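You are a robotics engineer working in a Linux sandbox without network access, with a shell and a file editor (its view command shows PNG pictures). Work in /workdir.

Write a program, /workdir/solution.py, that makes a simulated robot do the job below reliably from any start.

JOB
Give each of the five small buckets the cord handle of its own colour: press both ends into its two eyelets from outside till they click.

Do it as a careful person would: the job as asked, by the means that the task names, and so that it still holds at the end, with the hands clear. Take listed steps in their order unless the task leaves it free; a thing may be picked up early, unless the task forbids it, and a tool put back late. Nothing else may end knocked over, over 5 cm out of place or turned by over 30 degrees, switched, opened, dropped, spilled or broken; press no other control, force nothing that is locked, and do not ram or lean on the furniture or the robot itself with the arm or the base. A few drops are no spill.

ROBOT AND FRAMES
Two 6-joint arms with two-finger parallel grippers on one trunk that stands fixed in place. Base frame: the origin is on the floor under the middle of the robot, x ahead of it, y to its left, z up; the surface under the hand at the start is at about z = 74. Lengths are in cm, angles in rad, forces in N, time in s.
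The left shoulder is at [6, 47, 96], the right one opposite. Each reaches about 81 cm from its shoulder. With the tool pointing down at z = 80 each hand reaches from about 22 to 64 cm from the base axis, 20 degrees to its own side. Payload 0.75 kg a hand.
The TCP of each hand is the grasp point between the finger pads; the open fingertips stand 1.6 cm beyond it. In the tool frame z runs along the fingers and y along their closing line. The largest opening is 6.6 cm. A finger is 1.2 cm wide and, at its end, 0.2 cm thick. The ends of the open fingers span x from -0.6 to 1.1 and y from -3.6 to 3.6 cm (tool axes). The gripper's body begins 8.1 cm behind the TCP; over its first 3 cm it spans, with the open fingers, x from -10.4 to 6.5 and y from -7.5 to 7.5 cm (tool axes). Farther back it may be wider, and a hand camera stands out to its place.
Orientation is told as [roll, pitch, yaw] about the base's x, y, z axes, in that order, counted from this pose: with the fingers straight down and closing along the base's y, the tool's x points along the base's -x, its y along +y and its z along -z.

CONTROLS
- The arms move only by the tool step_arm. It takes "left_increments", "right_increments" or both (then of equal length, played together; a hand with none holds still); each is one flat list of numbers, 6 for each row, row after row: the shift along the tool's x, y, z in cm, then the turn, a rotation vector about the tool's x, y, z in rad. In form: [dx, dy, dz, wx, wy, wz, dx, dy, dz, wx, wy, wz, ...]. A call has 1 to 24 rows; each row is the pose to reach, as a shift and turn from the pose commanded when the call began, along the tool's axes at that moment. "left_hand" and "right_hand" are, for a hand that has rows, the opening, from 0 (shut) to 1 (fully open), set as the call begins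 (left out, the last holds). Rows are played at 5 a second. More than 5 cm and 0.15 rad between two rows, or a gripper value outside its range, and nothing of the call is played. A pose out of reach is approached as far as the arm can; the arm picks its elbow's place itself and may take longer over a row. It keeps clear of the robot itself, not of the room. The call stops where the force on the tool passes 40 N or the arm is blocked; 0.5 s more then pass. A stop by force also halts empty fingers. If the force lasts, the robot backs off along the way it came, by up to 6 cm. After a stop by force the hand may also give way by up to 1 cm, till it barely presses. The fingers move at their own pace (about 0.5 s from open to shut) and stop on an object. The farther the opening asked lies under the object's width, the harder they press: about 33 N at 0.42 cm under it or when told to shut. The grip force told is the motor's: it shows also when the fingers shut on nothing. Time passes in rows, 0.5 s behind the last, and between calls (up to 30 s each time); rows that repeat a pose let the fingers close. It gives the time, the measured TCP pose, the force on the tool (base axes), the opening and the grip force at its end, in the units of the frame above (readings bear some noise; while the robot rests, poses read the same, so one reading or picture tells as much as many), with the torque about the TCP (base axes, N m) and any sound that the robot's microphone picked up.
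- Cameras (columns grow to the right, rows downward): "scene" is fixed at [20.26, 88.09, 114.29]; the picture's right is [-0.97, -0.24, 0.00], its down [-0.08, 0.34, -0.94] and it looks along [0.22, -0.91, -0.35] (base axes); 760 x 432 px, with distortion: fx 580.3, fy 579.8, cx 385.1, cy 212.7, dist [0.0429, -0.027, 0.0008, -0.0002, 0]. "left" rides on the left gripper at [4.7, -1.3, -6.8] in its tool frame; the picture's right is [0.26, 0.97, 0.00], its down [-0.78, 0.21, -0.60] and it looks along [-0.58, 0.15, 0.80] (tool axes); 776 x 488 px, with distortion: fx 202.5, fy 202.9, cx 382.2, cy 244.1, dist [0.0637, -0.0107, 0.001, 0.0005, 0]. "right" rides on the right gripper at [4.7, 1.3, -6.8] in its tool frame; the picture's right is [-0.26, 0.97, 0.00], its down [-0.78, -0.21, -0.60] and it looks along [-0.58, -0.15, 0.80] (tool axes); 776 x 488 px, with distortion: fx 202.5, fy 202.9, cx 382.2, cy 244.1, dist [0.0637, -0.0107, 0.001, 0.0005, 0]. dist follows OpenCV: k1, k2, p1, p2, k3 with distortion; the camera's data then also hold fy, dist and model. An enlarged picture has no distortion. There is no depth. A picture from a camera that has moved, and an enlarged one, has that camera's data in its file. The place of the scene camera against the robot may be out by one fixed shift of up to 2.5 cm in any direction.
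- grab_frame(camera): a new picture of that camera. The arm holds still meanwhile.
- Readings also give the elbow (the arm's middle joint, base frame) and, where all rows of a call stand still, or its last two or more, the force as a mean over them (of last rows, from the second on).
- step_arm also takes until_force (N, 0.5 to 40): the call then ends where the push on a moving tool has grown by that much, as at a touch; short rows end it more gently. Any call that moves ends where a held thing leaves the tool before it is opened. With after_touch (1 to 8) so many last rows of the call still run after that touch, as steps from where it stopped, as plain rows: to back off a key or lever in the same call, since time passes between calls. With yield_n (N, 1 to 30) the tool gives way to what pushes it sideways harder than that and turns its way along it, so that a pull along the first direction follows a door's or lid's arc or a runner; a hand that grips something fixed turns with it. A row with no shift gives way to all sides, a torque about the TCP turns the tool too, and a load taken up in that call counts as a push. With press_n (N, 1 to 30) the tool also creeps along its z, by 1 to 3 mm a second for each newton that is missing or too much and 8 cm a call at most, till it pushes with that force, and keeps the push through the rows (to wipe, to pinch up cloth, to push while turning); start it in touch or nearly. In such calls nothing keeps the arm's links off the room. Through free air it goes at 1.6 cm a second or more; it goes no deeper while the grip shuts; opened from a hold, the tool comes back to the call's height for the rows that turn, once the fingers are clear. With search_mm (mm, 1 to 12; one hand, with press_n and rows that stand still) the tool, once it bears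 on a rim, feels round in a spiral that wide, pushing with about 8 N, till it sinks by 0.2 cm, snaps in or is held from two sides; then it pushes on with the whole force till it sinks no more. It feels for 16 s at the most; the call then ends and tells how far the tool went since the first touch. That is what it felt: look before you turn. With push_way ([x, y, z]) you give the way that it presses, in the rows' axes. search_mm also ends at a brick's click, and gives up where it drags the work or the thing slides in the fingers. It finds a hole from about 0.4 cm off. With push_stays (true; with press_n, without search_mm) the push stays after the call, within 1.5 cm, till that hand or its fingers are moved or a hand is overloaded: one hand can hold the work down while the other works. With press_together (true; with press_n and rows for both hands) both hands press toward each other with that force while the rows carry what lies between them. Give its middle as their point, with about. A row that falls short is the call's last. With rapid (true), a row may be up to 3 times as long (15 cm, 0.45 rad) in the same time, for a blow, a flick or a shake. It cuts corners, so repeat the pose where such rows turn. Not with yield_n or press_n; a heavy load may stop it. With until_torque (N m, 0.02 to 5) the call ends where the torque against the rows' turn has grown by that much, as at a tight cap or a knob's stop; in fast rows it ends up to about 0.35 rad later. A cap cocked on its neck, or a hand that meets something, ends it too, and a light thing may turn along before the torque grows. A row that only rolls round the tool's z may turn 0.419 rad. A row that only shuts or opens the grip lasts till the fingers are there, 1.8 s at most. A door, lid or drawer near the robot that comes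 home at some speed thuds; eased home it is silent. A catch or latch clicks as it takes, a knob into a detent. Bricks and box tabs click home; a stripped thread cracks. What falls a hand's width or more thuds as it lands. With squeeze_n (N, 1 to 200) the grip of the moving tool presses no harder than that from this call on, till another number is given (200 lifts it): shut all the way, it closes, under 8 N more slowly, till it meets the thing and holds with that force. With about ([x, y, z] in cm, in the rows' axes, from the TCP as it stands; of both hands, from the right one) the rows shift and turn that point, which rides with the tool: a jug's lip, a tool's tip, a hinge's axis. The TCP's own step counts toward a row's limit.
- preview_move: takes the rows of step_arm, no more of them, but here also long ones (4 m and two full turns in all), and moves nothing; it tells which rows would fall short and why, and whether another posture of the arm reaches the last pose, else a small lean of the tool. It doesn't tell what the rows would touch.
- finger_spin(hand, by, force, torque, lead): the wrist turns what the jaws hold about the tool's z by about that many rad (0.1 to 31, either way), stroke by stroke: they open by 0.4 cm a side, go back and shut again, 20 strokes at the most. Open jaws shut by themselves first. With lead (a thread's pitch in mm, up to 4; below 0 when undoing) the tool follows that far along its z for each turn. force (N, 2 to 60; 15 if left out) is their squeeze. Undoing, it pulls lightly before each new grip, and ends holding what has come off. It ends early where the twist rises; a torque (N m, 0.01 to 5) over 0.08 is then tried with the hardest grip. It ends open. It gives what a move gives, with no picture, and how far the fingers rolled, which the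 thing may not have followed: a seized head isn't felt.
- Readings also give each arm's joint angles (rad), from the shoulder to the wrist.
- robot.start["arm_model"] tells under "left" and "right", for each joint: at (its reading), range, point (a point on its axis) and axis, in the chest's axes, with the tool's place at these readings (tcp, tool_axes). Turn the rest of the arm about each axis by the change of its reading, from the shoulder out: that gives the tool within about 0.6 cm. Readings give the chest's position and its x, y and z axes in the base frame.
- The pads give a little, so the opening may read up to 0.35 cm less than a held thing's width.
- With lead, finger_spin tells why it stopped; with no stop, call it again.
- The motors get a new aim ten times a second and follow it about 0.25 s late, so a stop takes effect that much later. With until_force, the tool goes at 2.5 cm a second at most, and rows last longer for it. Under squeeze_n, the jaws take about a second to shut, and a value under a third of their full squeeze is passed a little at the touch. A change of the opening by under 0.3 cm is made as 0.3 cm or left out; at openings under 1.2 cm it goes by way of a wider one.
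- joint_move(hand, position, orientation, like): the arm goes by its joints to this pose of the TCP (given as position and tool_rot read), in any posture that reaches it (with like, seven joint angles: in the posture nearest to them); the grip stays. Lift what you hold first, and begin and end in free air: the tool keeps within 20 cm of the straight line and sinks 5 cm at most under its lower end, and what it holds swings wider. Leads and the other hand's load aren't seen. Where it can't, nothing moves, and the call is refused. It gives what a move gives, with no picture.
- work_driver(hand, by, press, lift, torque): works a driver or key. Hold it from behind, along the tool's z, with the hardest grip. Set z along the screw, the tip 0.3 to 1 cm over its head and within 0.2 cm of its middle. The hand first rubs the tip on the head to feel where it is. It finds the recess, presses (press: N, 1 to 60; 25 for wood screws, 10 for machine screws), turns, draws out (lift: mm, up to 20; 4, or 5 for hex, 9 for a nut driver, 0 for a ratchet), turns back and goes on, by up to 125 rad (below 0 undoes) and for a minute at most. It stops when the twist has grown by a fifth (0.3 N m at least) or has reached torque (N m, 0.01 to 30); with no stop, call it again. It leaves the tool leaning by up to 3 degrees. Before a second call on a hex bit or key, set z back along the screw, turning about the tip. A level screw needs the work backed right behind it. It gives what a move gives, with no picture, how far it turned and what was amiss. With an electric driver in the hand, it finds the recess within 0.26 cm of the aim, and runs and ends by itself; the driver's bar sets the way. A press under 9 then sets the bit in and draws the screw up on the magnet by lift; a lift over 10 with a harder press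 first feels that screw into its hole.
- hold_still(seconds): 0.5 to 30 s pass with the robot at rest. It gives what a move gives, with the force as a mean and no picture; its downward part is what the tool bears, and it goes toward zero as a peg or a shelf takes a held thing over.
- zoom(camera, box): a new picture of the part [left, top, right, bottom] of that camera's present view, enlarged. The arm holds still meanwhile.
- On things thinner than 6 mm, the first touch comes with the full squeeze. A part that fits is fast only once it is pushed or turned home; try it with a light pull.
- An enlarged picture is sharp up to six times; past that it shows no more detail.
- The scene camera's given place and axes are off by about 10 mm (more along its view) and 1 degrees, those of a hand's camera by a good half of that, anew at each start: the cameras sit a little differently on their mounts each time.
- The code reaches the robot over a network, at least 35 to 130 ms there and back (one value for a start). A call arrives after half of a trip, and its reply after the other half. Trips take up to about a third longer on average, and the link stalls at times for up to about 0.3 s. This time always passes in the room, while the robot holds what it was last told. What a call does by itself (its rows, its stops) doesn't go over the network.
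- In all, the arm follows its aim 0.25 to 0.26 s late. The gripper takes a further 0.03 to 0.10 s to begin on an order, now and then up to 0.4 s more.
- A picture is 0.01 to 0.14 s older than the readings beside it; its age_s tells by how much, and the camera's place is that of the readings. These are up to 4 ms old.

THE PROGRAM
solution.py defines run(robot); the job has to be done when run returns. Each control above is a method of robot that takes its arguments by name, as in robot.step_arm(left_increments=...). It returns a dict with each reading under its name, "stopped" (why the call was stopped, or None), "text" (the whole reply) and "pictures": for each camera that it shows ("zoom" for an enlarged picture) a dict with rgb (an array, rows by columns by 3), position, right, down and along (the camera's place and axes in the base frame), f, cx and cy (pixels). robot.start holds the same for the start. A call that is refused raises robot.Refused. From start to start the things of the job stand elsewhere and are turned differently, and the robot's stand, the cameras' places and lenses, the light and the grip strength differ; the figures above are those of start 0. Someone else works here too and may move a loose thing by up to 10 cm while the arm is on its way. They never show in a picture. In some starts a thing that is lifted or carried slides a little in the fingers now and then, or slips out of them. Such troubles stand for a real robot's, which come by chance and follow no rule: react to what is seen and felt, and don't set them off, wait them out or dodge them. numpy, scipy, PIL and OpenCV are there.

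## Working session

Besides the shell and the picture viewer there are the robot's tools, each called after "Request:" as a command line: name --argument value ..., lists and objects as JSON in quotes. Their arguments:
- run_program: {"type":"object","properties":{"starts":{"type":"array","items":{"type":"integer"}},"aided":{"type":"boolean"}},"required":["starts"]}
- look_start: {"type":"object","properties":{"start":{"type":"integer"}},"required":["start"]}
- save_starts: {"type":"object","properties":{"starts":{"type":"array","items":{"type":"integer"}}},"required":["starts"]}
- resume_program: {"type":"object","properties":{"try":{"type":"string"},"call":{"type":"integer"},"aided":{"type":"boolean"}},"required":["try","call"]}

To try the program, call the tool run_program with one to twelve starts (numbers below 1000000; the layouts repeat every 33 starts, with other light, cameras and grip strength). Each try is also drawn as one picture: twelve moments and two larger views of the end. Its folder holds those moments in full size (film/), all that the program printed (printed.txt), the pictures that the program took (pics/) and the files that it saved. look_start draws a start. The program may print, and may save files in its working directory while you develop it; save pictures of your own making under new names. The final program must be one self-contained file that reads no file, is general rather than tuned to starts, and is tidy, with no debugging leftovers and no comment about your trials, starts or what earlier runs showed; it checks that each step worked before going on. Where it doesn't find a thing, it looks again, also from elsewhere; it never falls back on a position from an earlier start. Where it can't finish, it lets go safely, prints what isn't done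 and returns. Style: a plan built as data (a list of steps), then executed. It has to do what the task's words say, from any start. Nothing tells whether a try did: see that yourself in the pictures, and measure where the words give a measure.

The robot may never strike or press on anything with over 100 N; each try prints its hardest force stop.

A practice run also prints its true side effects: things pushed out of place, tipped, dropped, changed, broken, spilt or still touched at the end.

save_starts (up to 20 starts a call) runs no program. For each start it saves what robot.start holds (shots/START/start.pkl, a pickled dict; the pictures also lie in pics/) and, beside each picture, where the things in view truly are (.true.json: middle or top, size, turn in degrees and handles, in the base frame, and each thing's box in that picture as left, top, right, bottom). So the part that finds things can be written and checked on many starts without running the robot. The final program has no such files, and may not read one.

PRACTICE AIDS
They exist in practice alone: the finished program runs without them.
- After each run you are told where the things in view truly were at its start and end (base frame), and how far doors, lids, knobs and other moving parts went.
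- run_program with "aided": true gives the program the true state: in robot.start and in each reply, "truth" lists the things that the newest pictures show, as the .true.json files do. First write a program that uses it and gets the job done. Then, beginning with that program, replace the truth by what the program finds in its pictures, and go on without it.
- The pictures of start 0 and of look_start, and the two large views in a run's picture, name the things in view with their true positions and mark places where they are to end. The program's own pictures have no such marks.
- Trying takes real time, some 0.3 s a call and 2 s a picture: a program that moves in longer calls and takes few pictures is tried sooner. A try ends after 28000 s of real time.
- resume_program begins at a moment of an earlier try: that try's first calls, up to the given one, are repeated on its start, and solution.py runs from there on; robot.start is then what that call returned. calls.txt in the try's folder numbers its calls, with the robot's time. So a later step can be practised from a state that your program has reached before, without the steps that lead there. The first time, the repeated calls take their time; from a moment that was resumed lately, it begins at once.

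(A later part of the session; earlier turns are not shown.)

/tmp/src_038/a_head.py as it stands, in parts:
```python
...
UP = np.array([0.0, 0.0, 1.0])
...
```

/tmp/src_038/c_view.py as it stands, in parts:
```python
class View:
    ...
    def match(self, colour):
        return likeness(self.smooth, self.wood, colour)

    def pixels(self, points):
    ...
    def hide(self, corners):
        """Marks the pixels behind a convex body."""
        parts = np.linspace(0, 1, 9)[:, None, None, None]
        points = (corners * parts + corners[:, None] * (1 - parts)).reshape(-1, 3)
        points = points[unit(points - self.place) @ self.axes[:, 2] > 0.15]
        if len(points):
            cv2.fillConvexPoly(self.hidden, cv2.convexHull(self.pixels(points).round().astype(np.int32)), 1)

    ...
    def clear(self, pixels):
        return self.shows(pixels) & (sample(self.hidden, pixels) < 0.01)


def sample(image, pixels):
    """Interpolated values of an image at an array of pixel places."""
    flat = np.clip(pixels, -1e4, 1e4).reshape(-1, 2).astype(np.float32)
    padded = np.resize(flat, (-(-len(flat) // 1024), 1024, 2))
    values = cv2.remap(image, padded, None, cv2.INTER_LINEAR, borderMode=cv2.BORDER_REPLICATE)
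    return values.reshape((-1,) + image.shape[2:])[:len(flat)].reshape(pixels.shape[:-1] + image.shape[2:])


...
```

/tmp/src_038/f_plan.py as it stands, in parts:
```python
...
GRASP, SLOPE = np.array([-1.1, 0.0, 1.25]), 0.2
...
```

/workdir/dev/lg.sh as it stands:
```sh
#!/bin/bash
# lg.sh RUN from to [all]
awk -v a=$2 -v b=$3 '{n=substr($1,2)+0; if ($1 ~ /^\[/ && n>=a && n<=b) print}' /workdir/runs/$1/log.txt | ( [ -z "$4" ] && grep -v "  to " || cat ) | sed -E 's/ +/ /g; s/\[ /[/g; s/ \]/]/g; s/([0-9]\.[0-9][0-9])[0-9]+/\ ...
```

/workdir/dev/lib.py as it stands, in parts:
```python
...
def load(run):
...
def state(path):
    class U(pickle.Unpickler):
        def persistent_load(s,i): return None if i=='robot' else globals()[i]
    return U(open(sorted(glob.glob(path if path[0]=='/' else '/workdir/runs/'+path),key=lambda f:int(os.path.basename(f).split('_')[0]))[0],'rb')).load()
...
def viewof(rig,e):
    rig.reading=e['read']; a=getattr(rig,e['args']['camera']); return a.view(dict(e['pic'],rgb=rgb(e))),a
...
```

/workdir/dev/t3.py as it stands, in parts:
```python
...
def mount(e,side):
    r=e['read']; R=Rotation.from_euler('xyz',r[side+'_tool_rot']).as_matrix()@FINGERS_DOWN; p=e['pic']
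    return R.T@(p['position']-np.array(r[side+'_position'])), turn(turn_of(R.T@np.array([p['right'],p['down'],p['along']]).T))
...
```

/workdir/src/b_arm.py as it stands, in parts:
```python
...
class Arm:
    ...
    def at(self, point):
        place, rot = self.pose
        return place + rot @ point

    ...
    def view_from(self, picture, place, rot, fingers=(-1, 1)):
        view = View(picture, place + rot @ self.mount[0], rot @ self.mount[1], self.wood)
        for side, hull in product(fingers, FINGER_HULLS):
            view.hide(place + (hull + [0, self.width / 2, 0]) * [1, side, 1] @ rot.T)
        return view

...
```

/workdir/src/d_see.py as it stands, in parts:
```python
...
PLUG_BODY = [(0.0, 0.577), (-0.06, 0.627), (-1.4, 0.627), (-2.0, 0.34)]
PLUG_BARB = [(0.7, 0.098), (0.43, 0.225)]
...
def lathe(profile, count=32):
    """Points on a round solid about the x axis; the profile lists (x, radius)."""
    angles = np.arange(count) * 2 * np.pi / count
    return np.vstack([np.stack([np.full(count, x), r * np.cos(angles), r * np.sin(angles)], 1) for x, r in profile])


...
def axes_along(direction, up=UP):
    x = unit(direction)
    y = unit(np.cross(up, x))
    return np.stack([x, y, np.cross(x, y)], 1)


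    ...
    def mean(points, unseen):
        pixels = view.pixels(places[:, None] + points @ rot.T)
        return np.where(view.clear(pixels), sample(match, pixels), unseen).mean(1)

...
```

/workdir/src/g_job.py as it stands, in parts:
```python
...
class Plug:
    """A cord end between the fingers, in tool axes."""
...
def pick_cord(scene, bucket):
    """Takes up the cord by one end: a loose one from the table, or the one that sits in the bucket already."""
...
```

View /workdir/dev/m.jpg

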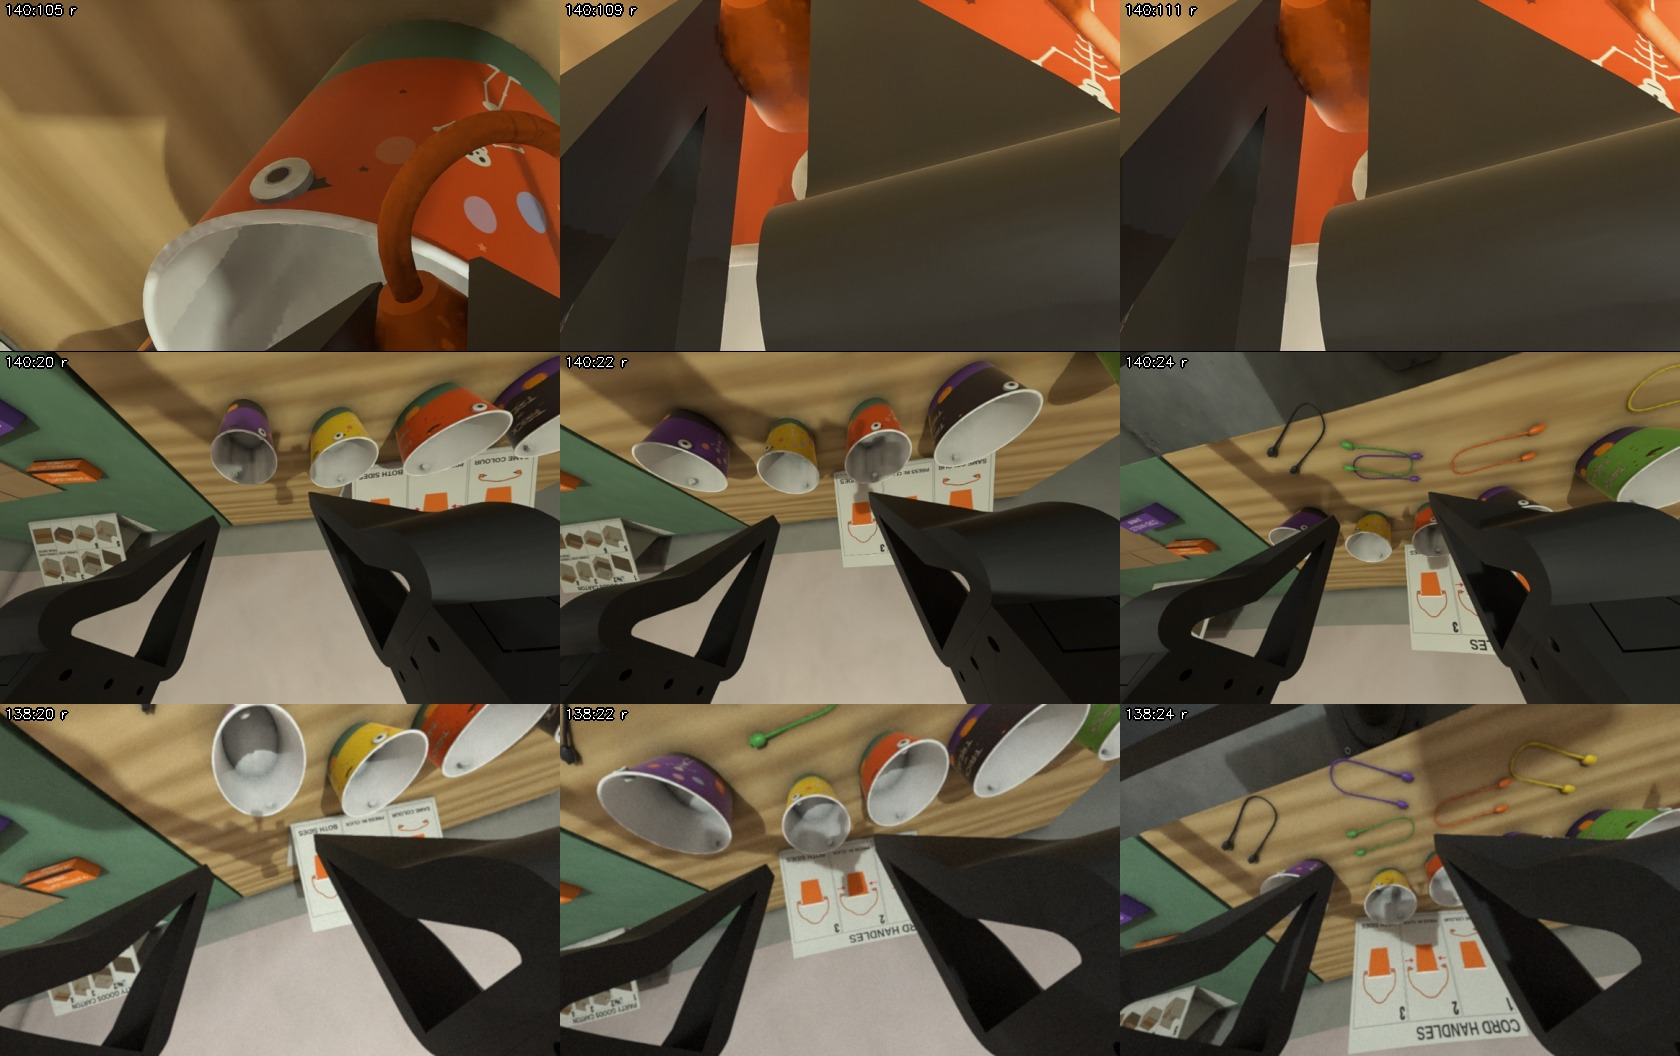

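```bash
cd /workdir/dev; cat > t42.py <<'E'
from lib import *
S=state('038_start133/*.state')
arm=S.rig.right
S.rig.reading=dict(S.rig.reading); S.rig.reading['right_grip_width']=1.12
pic=dict(rgb=np.zeros((488,776,3)),f=300,cx=388,cy=244)
asides=np.arange(-2.4,0.61,0.1)
rng=np.random.default_rng(0); R=[]
for k in range(600):
    m=np.array([4.7,1.3,-6.8])+0.55*rng.normal(size=3)
    arm.mount=(np.array(m),arm.mount[1])
    axes=axes_along([-np.cos(.2),0,np.sin(.2)],-UP)
    plug=Plug(GRASP,axes)
    view=arm.view_from(pic,np.zeros(3),np.eye(3))
    tip=view.clear(view.pixels(plug.tip[None]))[0]; ps=view.clear(view.pixels(plug.place+lathe(PLUG_BODY,12)@plug.rot.T)).mean()
    view.hide(plug.place+1.06*lathe(PLUG_BODY+PLUG_BARB,12)@plug.rot.T)
    r=[]
    for gap in (1.4,0.85,0.4,-0.2):
        ring=lathe([(0,.28),(0,.7)],16)
        pts=plug.tip+(ring+[gap,0,0])@plug.rot.T+asides[:,None,None]*[0,1,0]
        sh=view.clear(view.pixels(pts)).mean(1)
        r+=[sh[24],sh.max()]
    R.append(list(m)+r+[tip,ps])
R=np.array(R)
for j,n in enumerate('g1.4 best g.85 best g.4 best g-.2 best tip plug'.split()):
    print(n,np.percentile(R[:,3+j],[0.5,1,2,3,5,10,15,25,50]).round(2))
print(R[np.argsort(R[:,6])[:25]].round(2))
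E
OMP_NUM_THREADS=1 python3 t42.py
cat > t43.py <<'E'
import re,glob,numpy as np
np.set_printoptions(suppress=True,linewidth=200,precision=3)
D=[]
for run in sorted(glob.glob('/workdir/runs/03[678]*')):
    last={}; out={'left':[],'right':[]}
    for l in open(run+'/log.txt'):
        if 'ENTER' in l or 'STATE' in l: last={}
        m=re.match(r'\[\d+\] eyelet (\w+) \[(.*?)\] \[(.*?)\] (\d+) (\S+) rel \[(.*?)\]',l)
        if not m: continue
        side=m[1]; p=np.array(m[2].split(),float); n=np.array(m[3].split(),float); sc=float(m[5]); rel=np.array(m[6].split(),float)
        if sc<0.6: continue
        if rel[2]<-5: last[side]=p
        elif side in last:
            d=last.pop(side)-p; d=np.array([d@n,d@np.cross([0,0,1],n),d[2]]); out[side].append(d); D.append(d)
    for s in out:
        if out[s]: print(run[-12:],s,len(out[s]),np.median(out[s],0),np.std(out[s],0))
print(np.percentile(np.abs(D),[50,75,90],axis=0))
E
python3 t43.py
```

```text
g1.4 [0.   0.   0.   0.   0.   0.12 0.25 0.56 0.88]
best [0.   0.   0.22 0.37 0.69 0.84 0.91 1.   1.  ]
g.85 [0.   0.   0.   0.   0.03 0.16 0.34 0.56 0.81]
best [0.   0.03 0.28 0.47 0.66 0.78 0.81 0.91 0.94]
g.4 [0.   0.   0.   0.   0.09 0.25 0.34 0.5  0.62]
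best [0.   0.06 0.31 0.44 0.56 0.62 0.66 0.69 0.75]
g-.2 [0.   0.   0.03 0.06 0.09 0.12 0.16 0.19 0.22]
best [0.   0.16 0.22 0.28 0.31 0.31 0.31 0.34 0.34]
tip [0. 0. 0. 0. 0. 0. 1. 1. 1.]
plug [0.33 0.38 0.44 0.48 0.5  0.58 0.6  0.71 0.77]
[[ 3.4   1.98 -6.61  0.    0.    0.    0.    0.    0.    0.    0.    0.    0.38]
 [ 3.53  2.23 -7.87  0.    0.    0.    0.    0.    0.    0.    0.    0.    0.29]
 [ 4.18  2.37 -7.29  0.    0.    0.    0.    0.    0.06  0.03  0.12  0.    0.5 ]
 [ 4.37  2.41 -7.55  0.    0.    0.    0.    0.    0.06  0.03  0.16  0.    0.5 ]
 [ 3.91  2.47 -7.54  0.    0.    0.    0.    0.    0.    0.    0.    0.    0.29]
 [ 3.51  2.06 -7.51  0.    0.    0.    0.    0.    0.    0.    0.    0.    0.29]
 [ 3.53  2.16 -6.31  0.    0.    0.    0.03  0.    0.09  0.03  0.22  0.    0.44]
 [ 3.38  1.8  -7.38  0.    0.03  0.    0.03  0.    0.03  0.    0.09  0.    0.33]
 [ 4.25  2.58 -7.16  0.    0.    0.    0.06  0.    0.16  0.03  0.22  0.    0.42]
 [ 4.39  2.73 -7.39  0.    0.    0.    0.06  0.    0.16  0.    0.22  0.    0.38]
 [ 4.24  2.59 -7.19  0.    0.    0.    0.06  0.    0.16  0.    0.19  0.    0.4 ]
 [ 4.46  2.28 -7.63  0.    0.22  0.    0.25  0.    0.22  0.03  0.22  0.    0.54]
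 [ 4.49  2.7  -6.98  0.    0.22  0.    0.28  0.    0.31  0.    0.22  0.    0.4 ]
 [ 4.81  2.88 -6.89  0.    0.31  0.    0.31  0.    0.31  0.    0.19  0.    0.38]
 [ 4.56  2.27 -7.72  0.    0.28  0.    0.34  0.03  0.34  0.06  0.28  0.    0.5 ]
 [ 3.94  2.4  -6.28  0.    0.34  0.    0.34  0.    0.34  0.03  0.25  0.    0.42]
 [ 3.7   2.26 -6.1   0.    0.28  0.    0.34  0.    0.38  0.03  0.25  0.    0.44]
 [ 4.68  2.63 -7.28  0.    0.25  0.    0.41  0.    0.44  0.06  0.28  0.    0.48]
 [ 3.74  1.87 -7.39  0.    0.47  0.    0.47  0.    0.44  0.06  0.28  0.    0.48]
 [ 4.43  2.14 -7.5   0.    0.44  0.    0.5   0.03  0.44  0.06  0.31  0.    0.6 ]
 [ 4.54  2.46 -6.99  0.    0.5   0.    0.53  0.06  0.5   0.09  0.31  0.    0.5 ]
 [ 4.49  2.53 -6.74  0.    0.5   0.    0.53  0.    0.44  0.06  0.31  0.    0.48]
 [ 4.77  2.57 -7.23  0.    0.5   0.    0.56  0.06  0.5   0.09  0.31  0.    0.5 ]
 [ 4.42  2.39 -6.93  0.    0.38  0.    0.56  0.06  0.56  0.09  0.34  0.    0.5 ]
 [ 5.02  2.61 -6.69  0.    0.69  0.    0.59  0.06  0.56  0.06  0.34  0.    0.48]]
038_start132 left 9 [0.029 0.026 0.1  ] [0.04  0.03  0.042]
038_start132 right 10 [ 0.06  -0.037  0.178] [0.064 0.086 0.088]
038_start133 left 207 [0.006 0.06  0.124] [0.035 0.032 0.038]
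038_start134 left 5 [0.102 0.066 0.092] [0.074 0.011 0.018]
038_start134 right 5 [ 0.101 -0.034  0.203] [0.054 0.035 0.051]
038_start135 left 4 [-0.04   0.07   0.214] [0.008 0.033 0.036]
038_start135 right 3 [ 0.043 -0.049  0.207] [0.08  0.011 0.057]
038_start136 left 9 [0.165 0.12  0.076] [0.036 0.024 0.06 ]
038_start136 right 8 [ 0.031 -0.11   0.19 ] [0.036 0.044 0.052]
038_start137 left 12 [0.065 0.142 0.036] [0.042 0.03  0.045]
038_start138 left 45 [0.079 0.139 0.136] [0.037 0.027 0.032]
038_start139 left 13 [0.049 0.08  0.094] [0.03  0.034 0.055]
038_start139 right 13 [ 0.038 -0.001  0.13 ] [0.059 0.045 0.108]
038_start140 left 70 [0.046 0.007 0.035] [0.027 0.027 0.037]
038_start141 left 8 [ 0.052 -0.001  0.128] [0.033 0.034 0.027]
038_start141 right 4 [ 0.068 -0.072  0.257] [0.055 0.068 0.057]
038_start142 left 10 [0.01  0.091 0.153] [0.039 0.06  0.05 ]
038_start142 right 11 [ 0.134 -0.077  0.15 ] [0.059 0.076 0.115]
[[0.038 0.06  0.119]
 [0.067 0.09  0.15 ]
 [0.104 0.133 0.191]]
```

```bash
cd /workdir/dev; cat t38.py; cat t37.py | head -40; ./lg.sh 038_start139 95 135 1
```

```text
from lib import *
import re
from multiprocessing import Pool
def vecs(l): return [np.array(x.split(),float) for x in re.findall(r'\[(.*?)\]',l)[1:]]
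def one(run):
    cv2.setNumThreads(1); out=[]
    d=load(run); L=d['log']; rig=state(run+'/*pick_cord.state').rig; lines=open(run+'/log.txt').readlines(); W=[]; nh=0
    for k,l in enumerate(lines):
        w=l.split()
        if len(w)<3 or not w[0][1:-1].isdigit(): continue
        i=int(w[0][1:-1])
        if w[1]=='held':
            a=getattr(rig,w[2]); p,x=vecs(l)[:2]; a.plug=Plug(p,axes_along(x,-UP))
            if abs(a.mount[0][1])>1.8 and nh<7 or nh<0:
                nh+=1; e=L[i-1]; rig.reading=e['read']; v=a.view_from(dict(e['pic'],rgb=rgb(e)),np.zeros(3),np.eye(3),[-a.sign])
                f=fit_plug(v,a.plug.place,a.plug.rot,(0.12, 0.04, 0.12, 0.05, 0.04)); out.append(f'{run[-3:]} {i} held {p.round(2)} {x[2]:.2f} {w[-3]} -> {f[0].round(2)} {f[1][2,0]:.2f} {f[2]:.2f}')
        if w[1]=='FAST':
            r=[]
            for e in L[i-2:i]:
                v,a=viewof(rig,e); at,rot=a.pose; v.hide(at + (a.plug.place + 1.06 * lathe(PLUG_BODY + PLUG_BARB, 12) @ a.plug.rot.T) @ rot.T)
                r.append(np.round(find_washer(v,a.at(a.plug.place),axes_along(-rot@a.plug.rot[:,0]),0.3),2))
            out.append(f'{run[-3:]} {i} FAST {w[2]} {r[0]} {r[1]}')
        if w[1]=='sight':
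            v,arm=viewof(rig,L[i-1]); c=wall_colours(v,vecs(l)[0]); W.append((round(c[list(TINTS).index(w[2])]/c.sum(),2),i))
    return out+[f'{run[-3:]} walls {sorted(W)[:3]}']
with Pool(2) as p: R=sum(p.map(one,sorted(glob.glob('/workdir/runs/038_*'))),[])
print('\n'.join(R).replace('np.float64',''))
from lib import *
from multiprocessing import Pool
def wall(view,centre):
    outward = np.tile(circle(0, 1)[1], (5, 1))
    drop = np.repeat(np.arange(2.0, 7.0), 48)[:, None]
    points = centre + outward * (RIM_RADIUS - 0.2 - 0.13 * drop) - drop * UP
    pixels = view.pixels(points)
    seen = view.clear(pixels) & ((unit(view.place - points) * (outward - 0.13 * UP)).sum(1) > 0.15)
    return seen.mean(), np.median(tint(sample(view.smooth, pixels[seen])),0)-view.wood if seen.any() else np.zeros(2)
def one(run):
    cv2.setNumThreads(1); import re
    d=load(run); L=d['log']; sc=state(run+'/*pick_cord.state'); rig=sc.rig; out=[]
    for e in d['pics'][:16]:
        v,a=viewof(rig,e)
        for k,b in enumerate(sc.buckets):
            if unit(v.place-b.place)[2]>.3 and v.clear(v.pixels(circle(b.place,6)[0])).mean()>.6: out.append((k,0,*wall(v,b.place)))
    for l in open(run+'/log.txt'):
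        w=l.split()
        if len(w)>2 and w[1]=='sight':
            i=int(w[0][1:-1]); v,arm=viewof(rig,L[i-1]); p=np.array(re.findall(r'\[(.*?)\]',l)[1].split(),float); out.append((list(TINTS).index(w[2]),1,*wall(v,p)))
    return out
with Pool(2) as p: R=sum(p.map(one,sorted(glob.glob('/workdir/runs/03[68]_*'))),[])
plot([(f'{t} {lo}',[([r[3][0] for r in R if r[0]==k and r[1]==t and lo<r[2]<=hi],[r[3][1] for r in R if r[0]==k and r[1]==t and lo<r[2]<=hi]) for k in range(5)]) for t,lo,hi in ((0,0,.1),(0,.1,1),(1,0,1))],w=560,h=500)
for k,c in enumerate(TINTS): T=np.array([r[3] for r in R if r[0]==k and r[2]>.1]); print(c,np.median(T,0),np.percentile(T,[3,97],axis=0).T.ravel())
[95] to right nudge err [-0.12 0.07 -0.04] F [-0.8 0.2 -0.5] trim [-2. -0. 0. -0. 0. 5.]
[96] plug 0.8 0 [34.55 14.00 97.23] [0.09 0.00 -0.99] in hand [-1.06 0.10 1.03] [-0.96 -0.02 0.24]
[97] shut 1.13 32.9
[98] held right [-1.08 0.00 1.05] [-0.97 -0.00 0.23] 0.65 fault 0.22
[99] to left [33. 8.5 106.] err [0.1 -0.17 -0.11] F [-0.9 -0.3 1.1] w 1.13
[99] to right [33. -8.5 106.] err [0.05 0.07 0.2] F [2.5 3.6 0.7] w 1.13
[100] held left [-1.00 0.01 1.00] [-0.96 0.01 0.26] 0.66 fault 0.37
[101] held right [-1.09 -0.02 1.07] [-0.97 -0.01 0.23] 0.67 fault 0.2
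[101] STATE green_press_ends_in cpu 29 t 164.3
[102] to left [36.2 11.2 98.9] err [-0.02 -0.1 0.15] F [-4.3 3.8 -1.8] w 1.13
[102] to right [32.9 -7.2 99.] err [0.03 -0.08 0.04] F [0.7 0.3 2.7] w 1.13
[103] to left [35.3 11.4 91.9] err [-0.02 -0.1 -0.02] F [-0.3 -1. 1.] w 1.13
[103] to right [31.9 -7.1 92.] err [0.12 0.02 0.13] F [0.9 0.5 1.4] w 1.13
[104] eyelet left [41.43 7.15 83.48] [0.15 0.98 0.00] 45 0.95 rel [-1.25 -6.91 -7.71]
[105] eyelet right [39.36 -4.18 83.33] [-0.17 -0.98 -0.00] 44 0.97 rel [-2.04 6.49 -8.03]
[105] ready? [40.40 1.48 84.55] 1.40 0.57 6.00
[105] ready? [40.40 1.48 84.55] 1.40 0.57 6.00
[106] to left [35.7 11.4 85.7] err [-0.15 0.07 0.1] F [0.2 0.1 1.8] w 1.13
[106] to right [32.1 -6.4 85.6] err [0.03 -0.01 0.24] F [0.6 1. 2.] w 1.13
[107] to left [42.1 10.4 84.2] err [-0.11 -0.11 -0.06] F [-5.1 2.7 0.7] w 1.13
[107] to right [38.6 -7.4 84.2] err [-0.15 -0.02 -0.06] F [-3.7 -4.7 -0.4] w 1.13
[108] eyelet left [41.44 7.10 83.41] [0.15 0.98 0.00] 46 0.89 rel [-1.32 -0.11 -0.00]
[109] eyelet right [39.35 -4.24 83.28] [-0.16 -0.98 -0.00] 45 0.99 rel [-1.38 0.15 0.01]
[110] held left [-0.99 -0.00 0.95] [-0.96 0.01 0.25] 0.67 fault 0.38
[111] held right [-1.08 -0.03 1.05] [-0.97 -0.02 0.23] 0.62 fault 0.22
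[112] to left nudge err [0.13 -0. 0.06] F [-1. 0.8 -0.2] trim [1. -1. 3. -1. -1. -4.]
[112] to right nudge err [0.01 0.06 -0.11] F [2.6 2.5 0.] trim [1. -1. -2. -3. 6. 5.]
[113] to left nudge err [0.01 -0.09 0.07] F [2.5 -1.8 0.3] trim [1. -0. 3. -2. 0. -4.]
[113] to right nudge err [-0.04 -0.15 -0.09] F [0.3 0.7 0.] trim [1. -1. -4. -1. 4. 5.]
[114] eyelet left [41.45 7.05 83.38] [0.15 0.98 0.00] 32 0.64 rel [-0.80 -0.00 -0.13]
[115] eyelet right [39.38 -4.24 83.24] [-0.16 -0.98 -0.00] 45 0.9 rel [-1.01 0.03 0.00]
[116] to left nudge err [-0.01 -0.02 0.05] F [-1.6 1.3 -0.4] trim [0. -0. 5. -2. -2. -7.]
[116] to right nudge err [0.07 0.14 0.21] F [-0.1 -0.8 -0.7] trim [0. -1. 1. -1. 2. 4.]
[117] to left nudge err [0.07 0.02 0.02] F [-3. 1.4 0.7] trim [1. -1. 6. -1. -2. -7.]
[117] to right nudge err [0.04 -0. 0.01] F [2.2 2.9 0.5] trim [0. -1. 1. 2. 2. 4.]
[119] washer [-0.05 0.04] 25.35
[120] washer [-0.01 0.03] 27.47
[120] ENTER 1 [0.07, 0.04] [[0.28, -0.06, 0.01], [0.24, 0.04, 0.01]] [[-0.06, -0.28, 0.00], [-0.13, 0.10, -0.15]]
[121] squeeze 7 [[-0.23, -0.16, 0.01], [8., -1., 1.], [-0.11, -0.13, -0.18], [9., -1., 1.]]
[122] squeeze 12 [[-0.42, -0.03, 0.03], [10., -5., 0.], [-0.3 , -0.25, -0.01], [15., -1., -1.]]
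[123] HEARD snap, snap
[123] squeeze 15 [[-0.87, 0.32, 0.06], [14., -1., -1.], [-0.59, -0.35, 0.06], [15., -1., -1.]]
[124] RESULT green 2
[125] to left nudge err [-0.56 -0.56 -0.02] F [0.3 -6.4 0.6] trim [-6. -1. 3. -10. 1. -3.]
[125] to right nudge err [-0.2 0.29 0.07] F [-0.6 3. -2.] trim [-3. -0. 1. -1. 6. 5.]
[125] BACK 1.0 -1.46 0.1
[125] STATE green_release_ends cpu 30 t 189.8
[127] to left [43. 10.7 88.6] err [0.03 -0.1 -0.08] F [-0.8 -0.2 -2.5] w 2.83
[127] to right [36.9 -7.8 88.7] err [0.06 -0.04 0.08] F [3.3 3.9 0.1] w 2.83
[128] to left [45.6 17.9 93.5] err [0.03 0.03 -0.1] F [5.6 -3. -0.1] w 2.83
[128] to right [34.5 -15. 94.1] err [0.35 0.33 0.09] F [2.2 3.5 0.] w 2.83
[128] STATE green_put_back cpu 30 t 194.4
[129] to right [30. -42. 102.] err [-0.33 0.09 -0.54] F [-0.4 1. -2.7] w 6.6
[130] to left [34. 8. 103.] err [0.15 -0.07 0.11] F [-0.7 0.5 -2.6] w 6.6
[132] to left [34. 38. 103.] err [-0.16 0.15 -0.08] F [3. -1.6 1.3] w 6.6
[134] to left [30. 42. 102.] err [0.04 -0.08 -0.09] F [3.5 0. 0.9] w 6.6
[135] to right [34. -8. 103.] err [0.14 -0.39 -0.41] F [-2.7 -5.3 -2.1] w 6.6
```

```bash
cd /workdir/dev; cat > t44.py <<'E'
from lib import *
import re
from multiprocessing import Pool
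def vecs(l): return [np.array(x.replace(',',' ').split(),float) for x in re.findall(r'\[([^\[\]]*?)\]',l)[1:]]
def fw(view, place, rot, reach, base, prior):
    sideways, upward = np.meshgrid(np.arange(-reach, reach + 0.01, 0.04), np.arange(-0.6 * reach, 0.6 * reach + 0.01, 0.04))
    offsets = np.stack([0 * upward, sideways, upward], -1).reshape(-1, 1, 3)
    scores = -prior*(sideways**2+ (2.5*upward)**2).ravel()
    for count, *rings in ((48, (0, 0.66), (-0.2, 0.85)), (24, (0.07, 0.36), (0.07, 0.2))):
        on, off = (view.pixels(place + (offsets + lathe([ring], count)) @ rot.T) for ring in rings)
        face = sample(view.white, on)
        scores += ((np.clip((face - sample(view.white, off)) / (0.25 * face + 0.5), -1, 1)-base) * view.clear(on) * view.clear(off)).sum(1)
    return np.average(offsets[:, 0,1:], 0, np.maximum(scores - scores.max() + 1.5*(1-base), 0)), scores.max()
def one(run):
    cv2.setNumThreads(1); out=[]
    d=load(run); L=d['log']; rig=state(run+'/*pick_cord.state').rig; lines=open(run+'/log.txt').readlines(); ax={}
    for k,l in enumerate(lines):
        w=l.split()
        if len(w)<3 or not w[0][1:-1].isdigit(): continue
        i=int(w[0][1:-1])
        if w[1]=='held':
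            a=getattr(rig,w[2]); p,x=vecs(l)[:2]; a.plug=Plug(p,axes_along(x,-UP)); a.plug.place=p; a.plug.rot=axes_along(x,-UP)
        if w[1]=='eyelet': ax[w[2]]=axes_along(vecs(l)[1])
        if w[1]=='washer':
            v,a=viewof(rig,L[i-1]); at,rot=a.pose; v.hide(at + (a.plug.place + 1.06 * lathe(PLUG_BODY + PLUG_BARB, 12) @ a.plug.rot.T) @ rot.T)
            res=next((x.split()[-1] if 'RESULT' in x else '-' for x in lines[k:] if 'RESULT' in x or 'BACK' in x),'?')
            r=[fw(v,a.at(a.plug.tip),ax[a.side],1.3,b,p) for b,p in ((0,0),(0.25,1))]
            out.append((run[-3:],i,a.side[0],vecs(l)[0],float(w[-1]),res,r,L[i-1]['file']))
    return out
with Pool(2) as p: R=sum(p.map(one,sorted(glob.glob('/workdir/runs/038_*'))),[])
pickle.dump(R,open('ws.pkl','wb'))
N=np.linalg.norm
for r in R:
    ds=[N(r[3]),N(r[6][0][0]),N(r[6][1][0])]
    if np.ptp(ds)>0.05 or r[4]<12: print(*r[:3],r[3].round(2),round(r[4]),'res',r[5],'|',r[6][0][0].round(2),round(r[6][0][1]),'|',r[6][1][0].round(2),round(r[6][1][1],1))
print(len(R))
E
OMP_NUM_THREADS=1 python3 t44.py
```

```text
132 129 r [0.96 0.42] 7 res - | [0.96 0.42] 8 | [0.5  0.15] 0.7
132 172 r [0.37 0.35] 35 res - | [0.38 0.39] 36 | [0.35 0.34] 22.9
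132 560 l [-0.19  0.72] 21 res - | [-0.13  0.73] 20 | [-1.16 -0.1 ] 6.4
132 561 r [0.54 0.26] 9 res - | [0.56 0.23] 9 | [ 0.68 -0.02] 3.4
132 773 l [-0.45  0.76] 8 res - | [-0.43  0.73] 8 | [0.83 0.13] 0.9
135 208 l [ 0.7  -0.09] 9 res - | [ 0.72 -0.13] 9 | [ 0.72 -0.13] 6.1
135 209 r [0.29 0.12] 5 res - | [0.2  0.09] 5 | [ 0.03 -0.02] 0.6
136 109 l [-0.2  0.8] 12 res - | [-0.19  0.78] 12 | [0.8  0.08] 0.2
136 110 r [0.78 0.4 ] 7 res - | [0.04 0.28] 8 | [-0.88 -0.05] 3.0
136 368 r [-0.89 -0.1 ] 5 res - | [-1.09 -0.12] 10 | [-1.09 -0.1 ] 5.9
136 489 l [-0.1  0.8] 13 res - | [-0.08  0.78] 12 | [ 0.1 -0.1] 2.9
136 680 l [-0.18  0.46] 10 res - | [-0.32  0.15] 10 | [ 0.28 -0.08] 3.5
136 681 r [-0.93  0.08] 9 res - | [-0.93  0.04] 10 | [-0.88 -0.1 ] 5.6
137 107 l [-0.36  0.09] 9 res - | [-0.35  0.09] 9 | [-0.57 -0.06] 2.8
139 221 l [-0.06  0.77] 11 res - | [-0.06  0.77] 10 | [-1.14  0.1 ] 3.4
139 222 r [-0.71 -0.13] 11 res - | [-0.73 -0.11] 12 | [-0.73 -0.11] 8.4
139 246 l [0.06 0.22] 9 res - | [0.03 0.22] 9 | [ 0.86 -0.02] 4.4
139 295 l [0.94 0.08] 9 res - | [0.99 0.09] 9 | [ 0.98 -0.04] 4.4
139 318 r [ 0.88 -0.03] 9 res - | [ 0.91 -0.11] 9 | [-0.57  0.22] 3.3
139 505 l [-0.17  0.69] 14 res - | [-0.19  0.67] 13 | [0.54 0.02] 0.1
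139 528 l [0.99 0.18] 9 res - | [1.   0.18] 9 | [0.98 0.12] 5.1
139 684 r [1.15 0.47] 10 res - | [1.13 0.41] 9 | [ 1.1  -0.07] 4.5
141 226 r [0.48 0.26] 6 res - | [0.35 0.21] 6 | [ 0.   -0.04] 0.4
141 268 r [-0.43  0.13] 6 res - | [-0.62  0.15] 8 | [-0.85  0.03] 4.0
141 358 l [-0.06  0.06] 26 res - | [-0.04  0.05] 27 | [0.01 0.03] 20.1
141 359 r [-0.81  0.14] 6 res - | [-0.96  0.14] 6 | [-0.8   0.01] 2.0
141 650 l [-0.03  0.07] 27 res 2 | [-0.01  0.03] 28 | [-0.01  0.02] 20.6
142 224 l [-0.92  0.38] 9 res - | [-0.92  0.39] 10 | [ 0.74 -0.01] 2.6
142 399 l [-0.04  0.08] 31 res 2 | [-0.06  0.12] 31 | [-0.05  0.07] 22.0
142 534 l [-1.02  0.01] 11 res - | [-1.04 -0.  ] 12 | [-1.05 -0.08] 6.7
142 711 r [0.94 0.19] 9 res - | [0.62 0.27] 9 | [-0.3   0.25] 3.0
142 734 l [-1.05  0.64] 10 res - | [-1.04  0.66] 11 | [-0.93  0.33] 3.9
161
```

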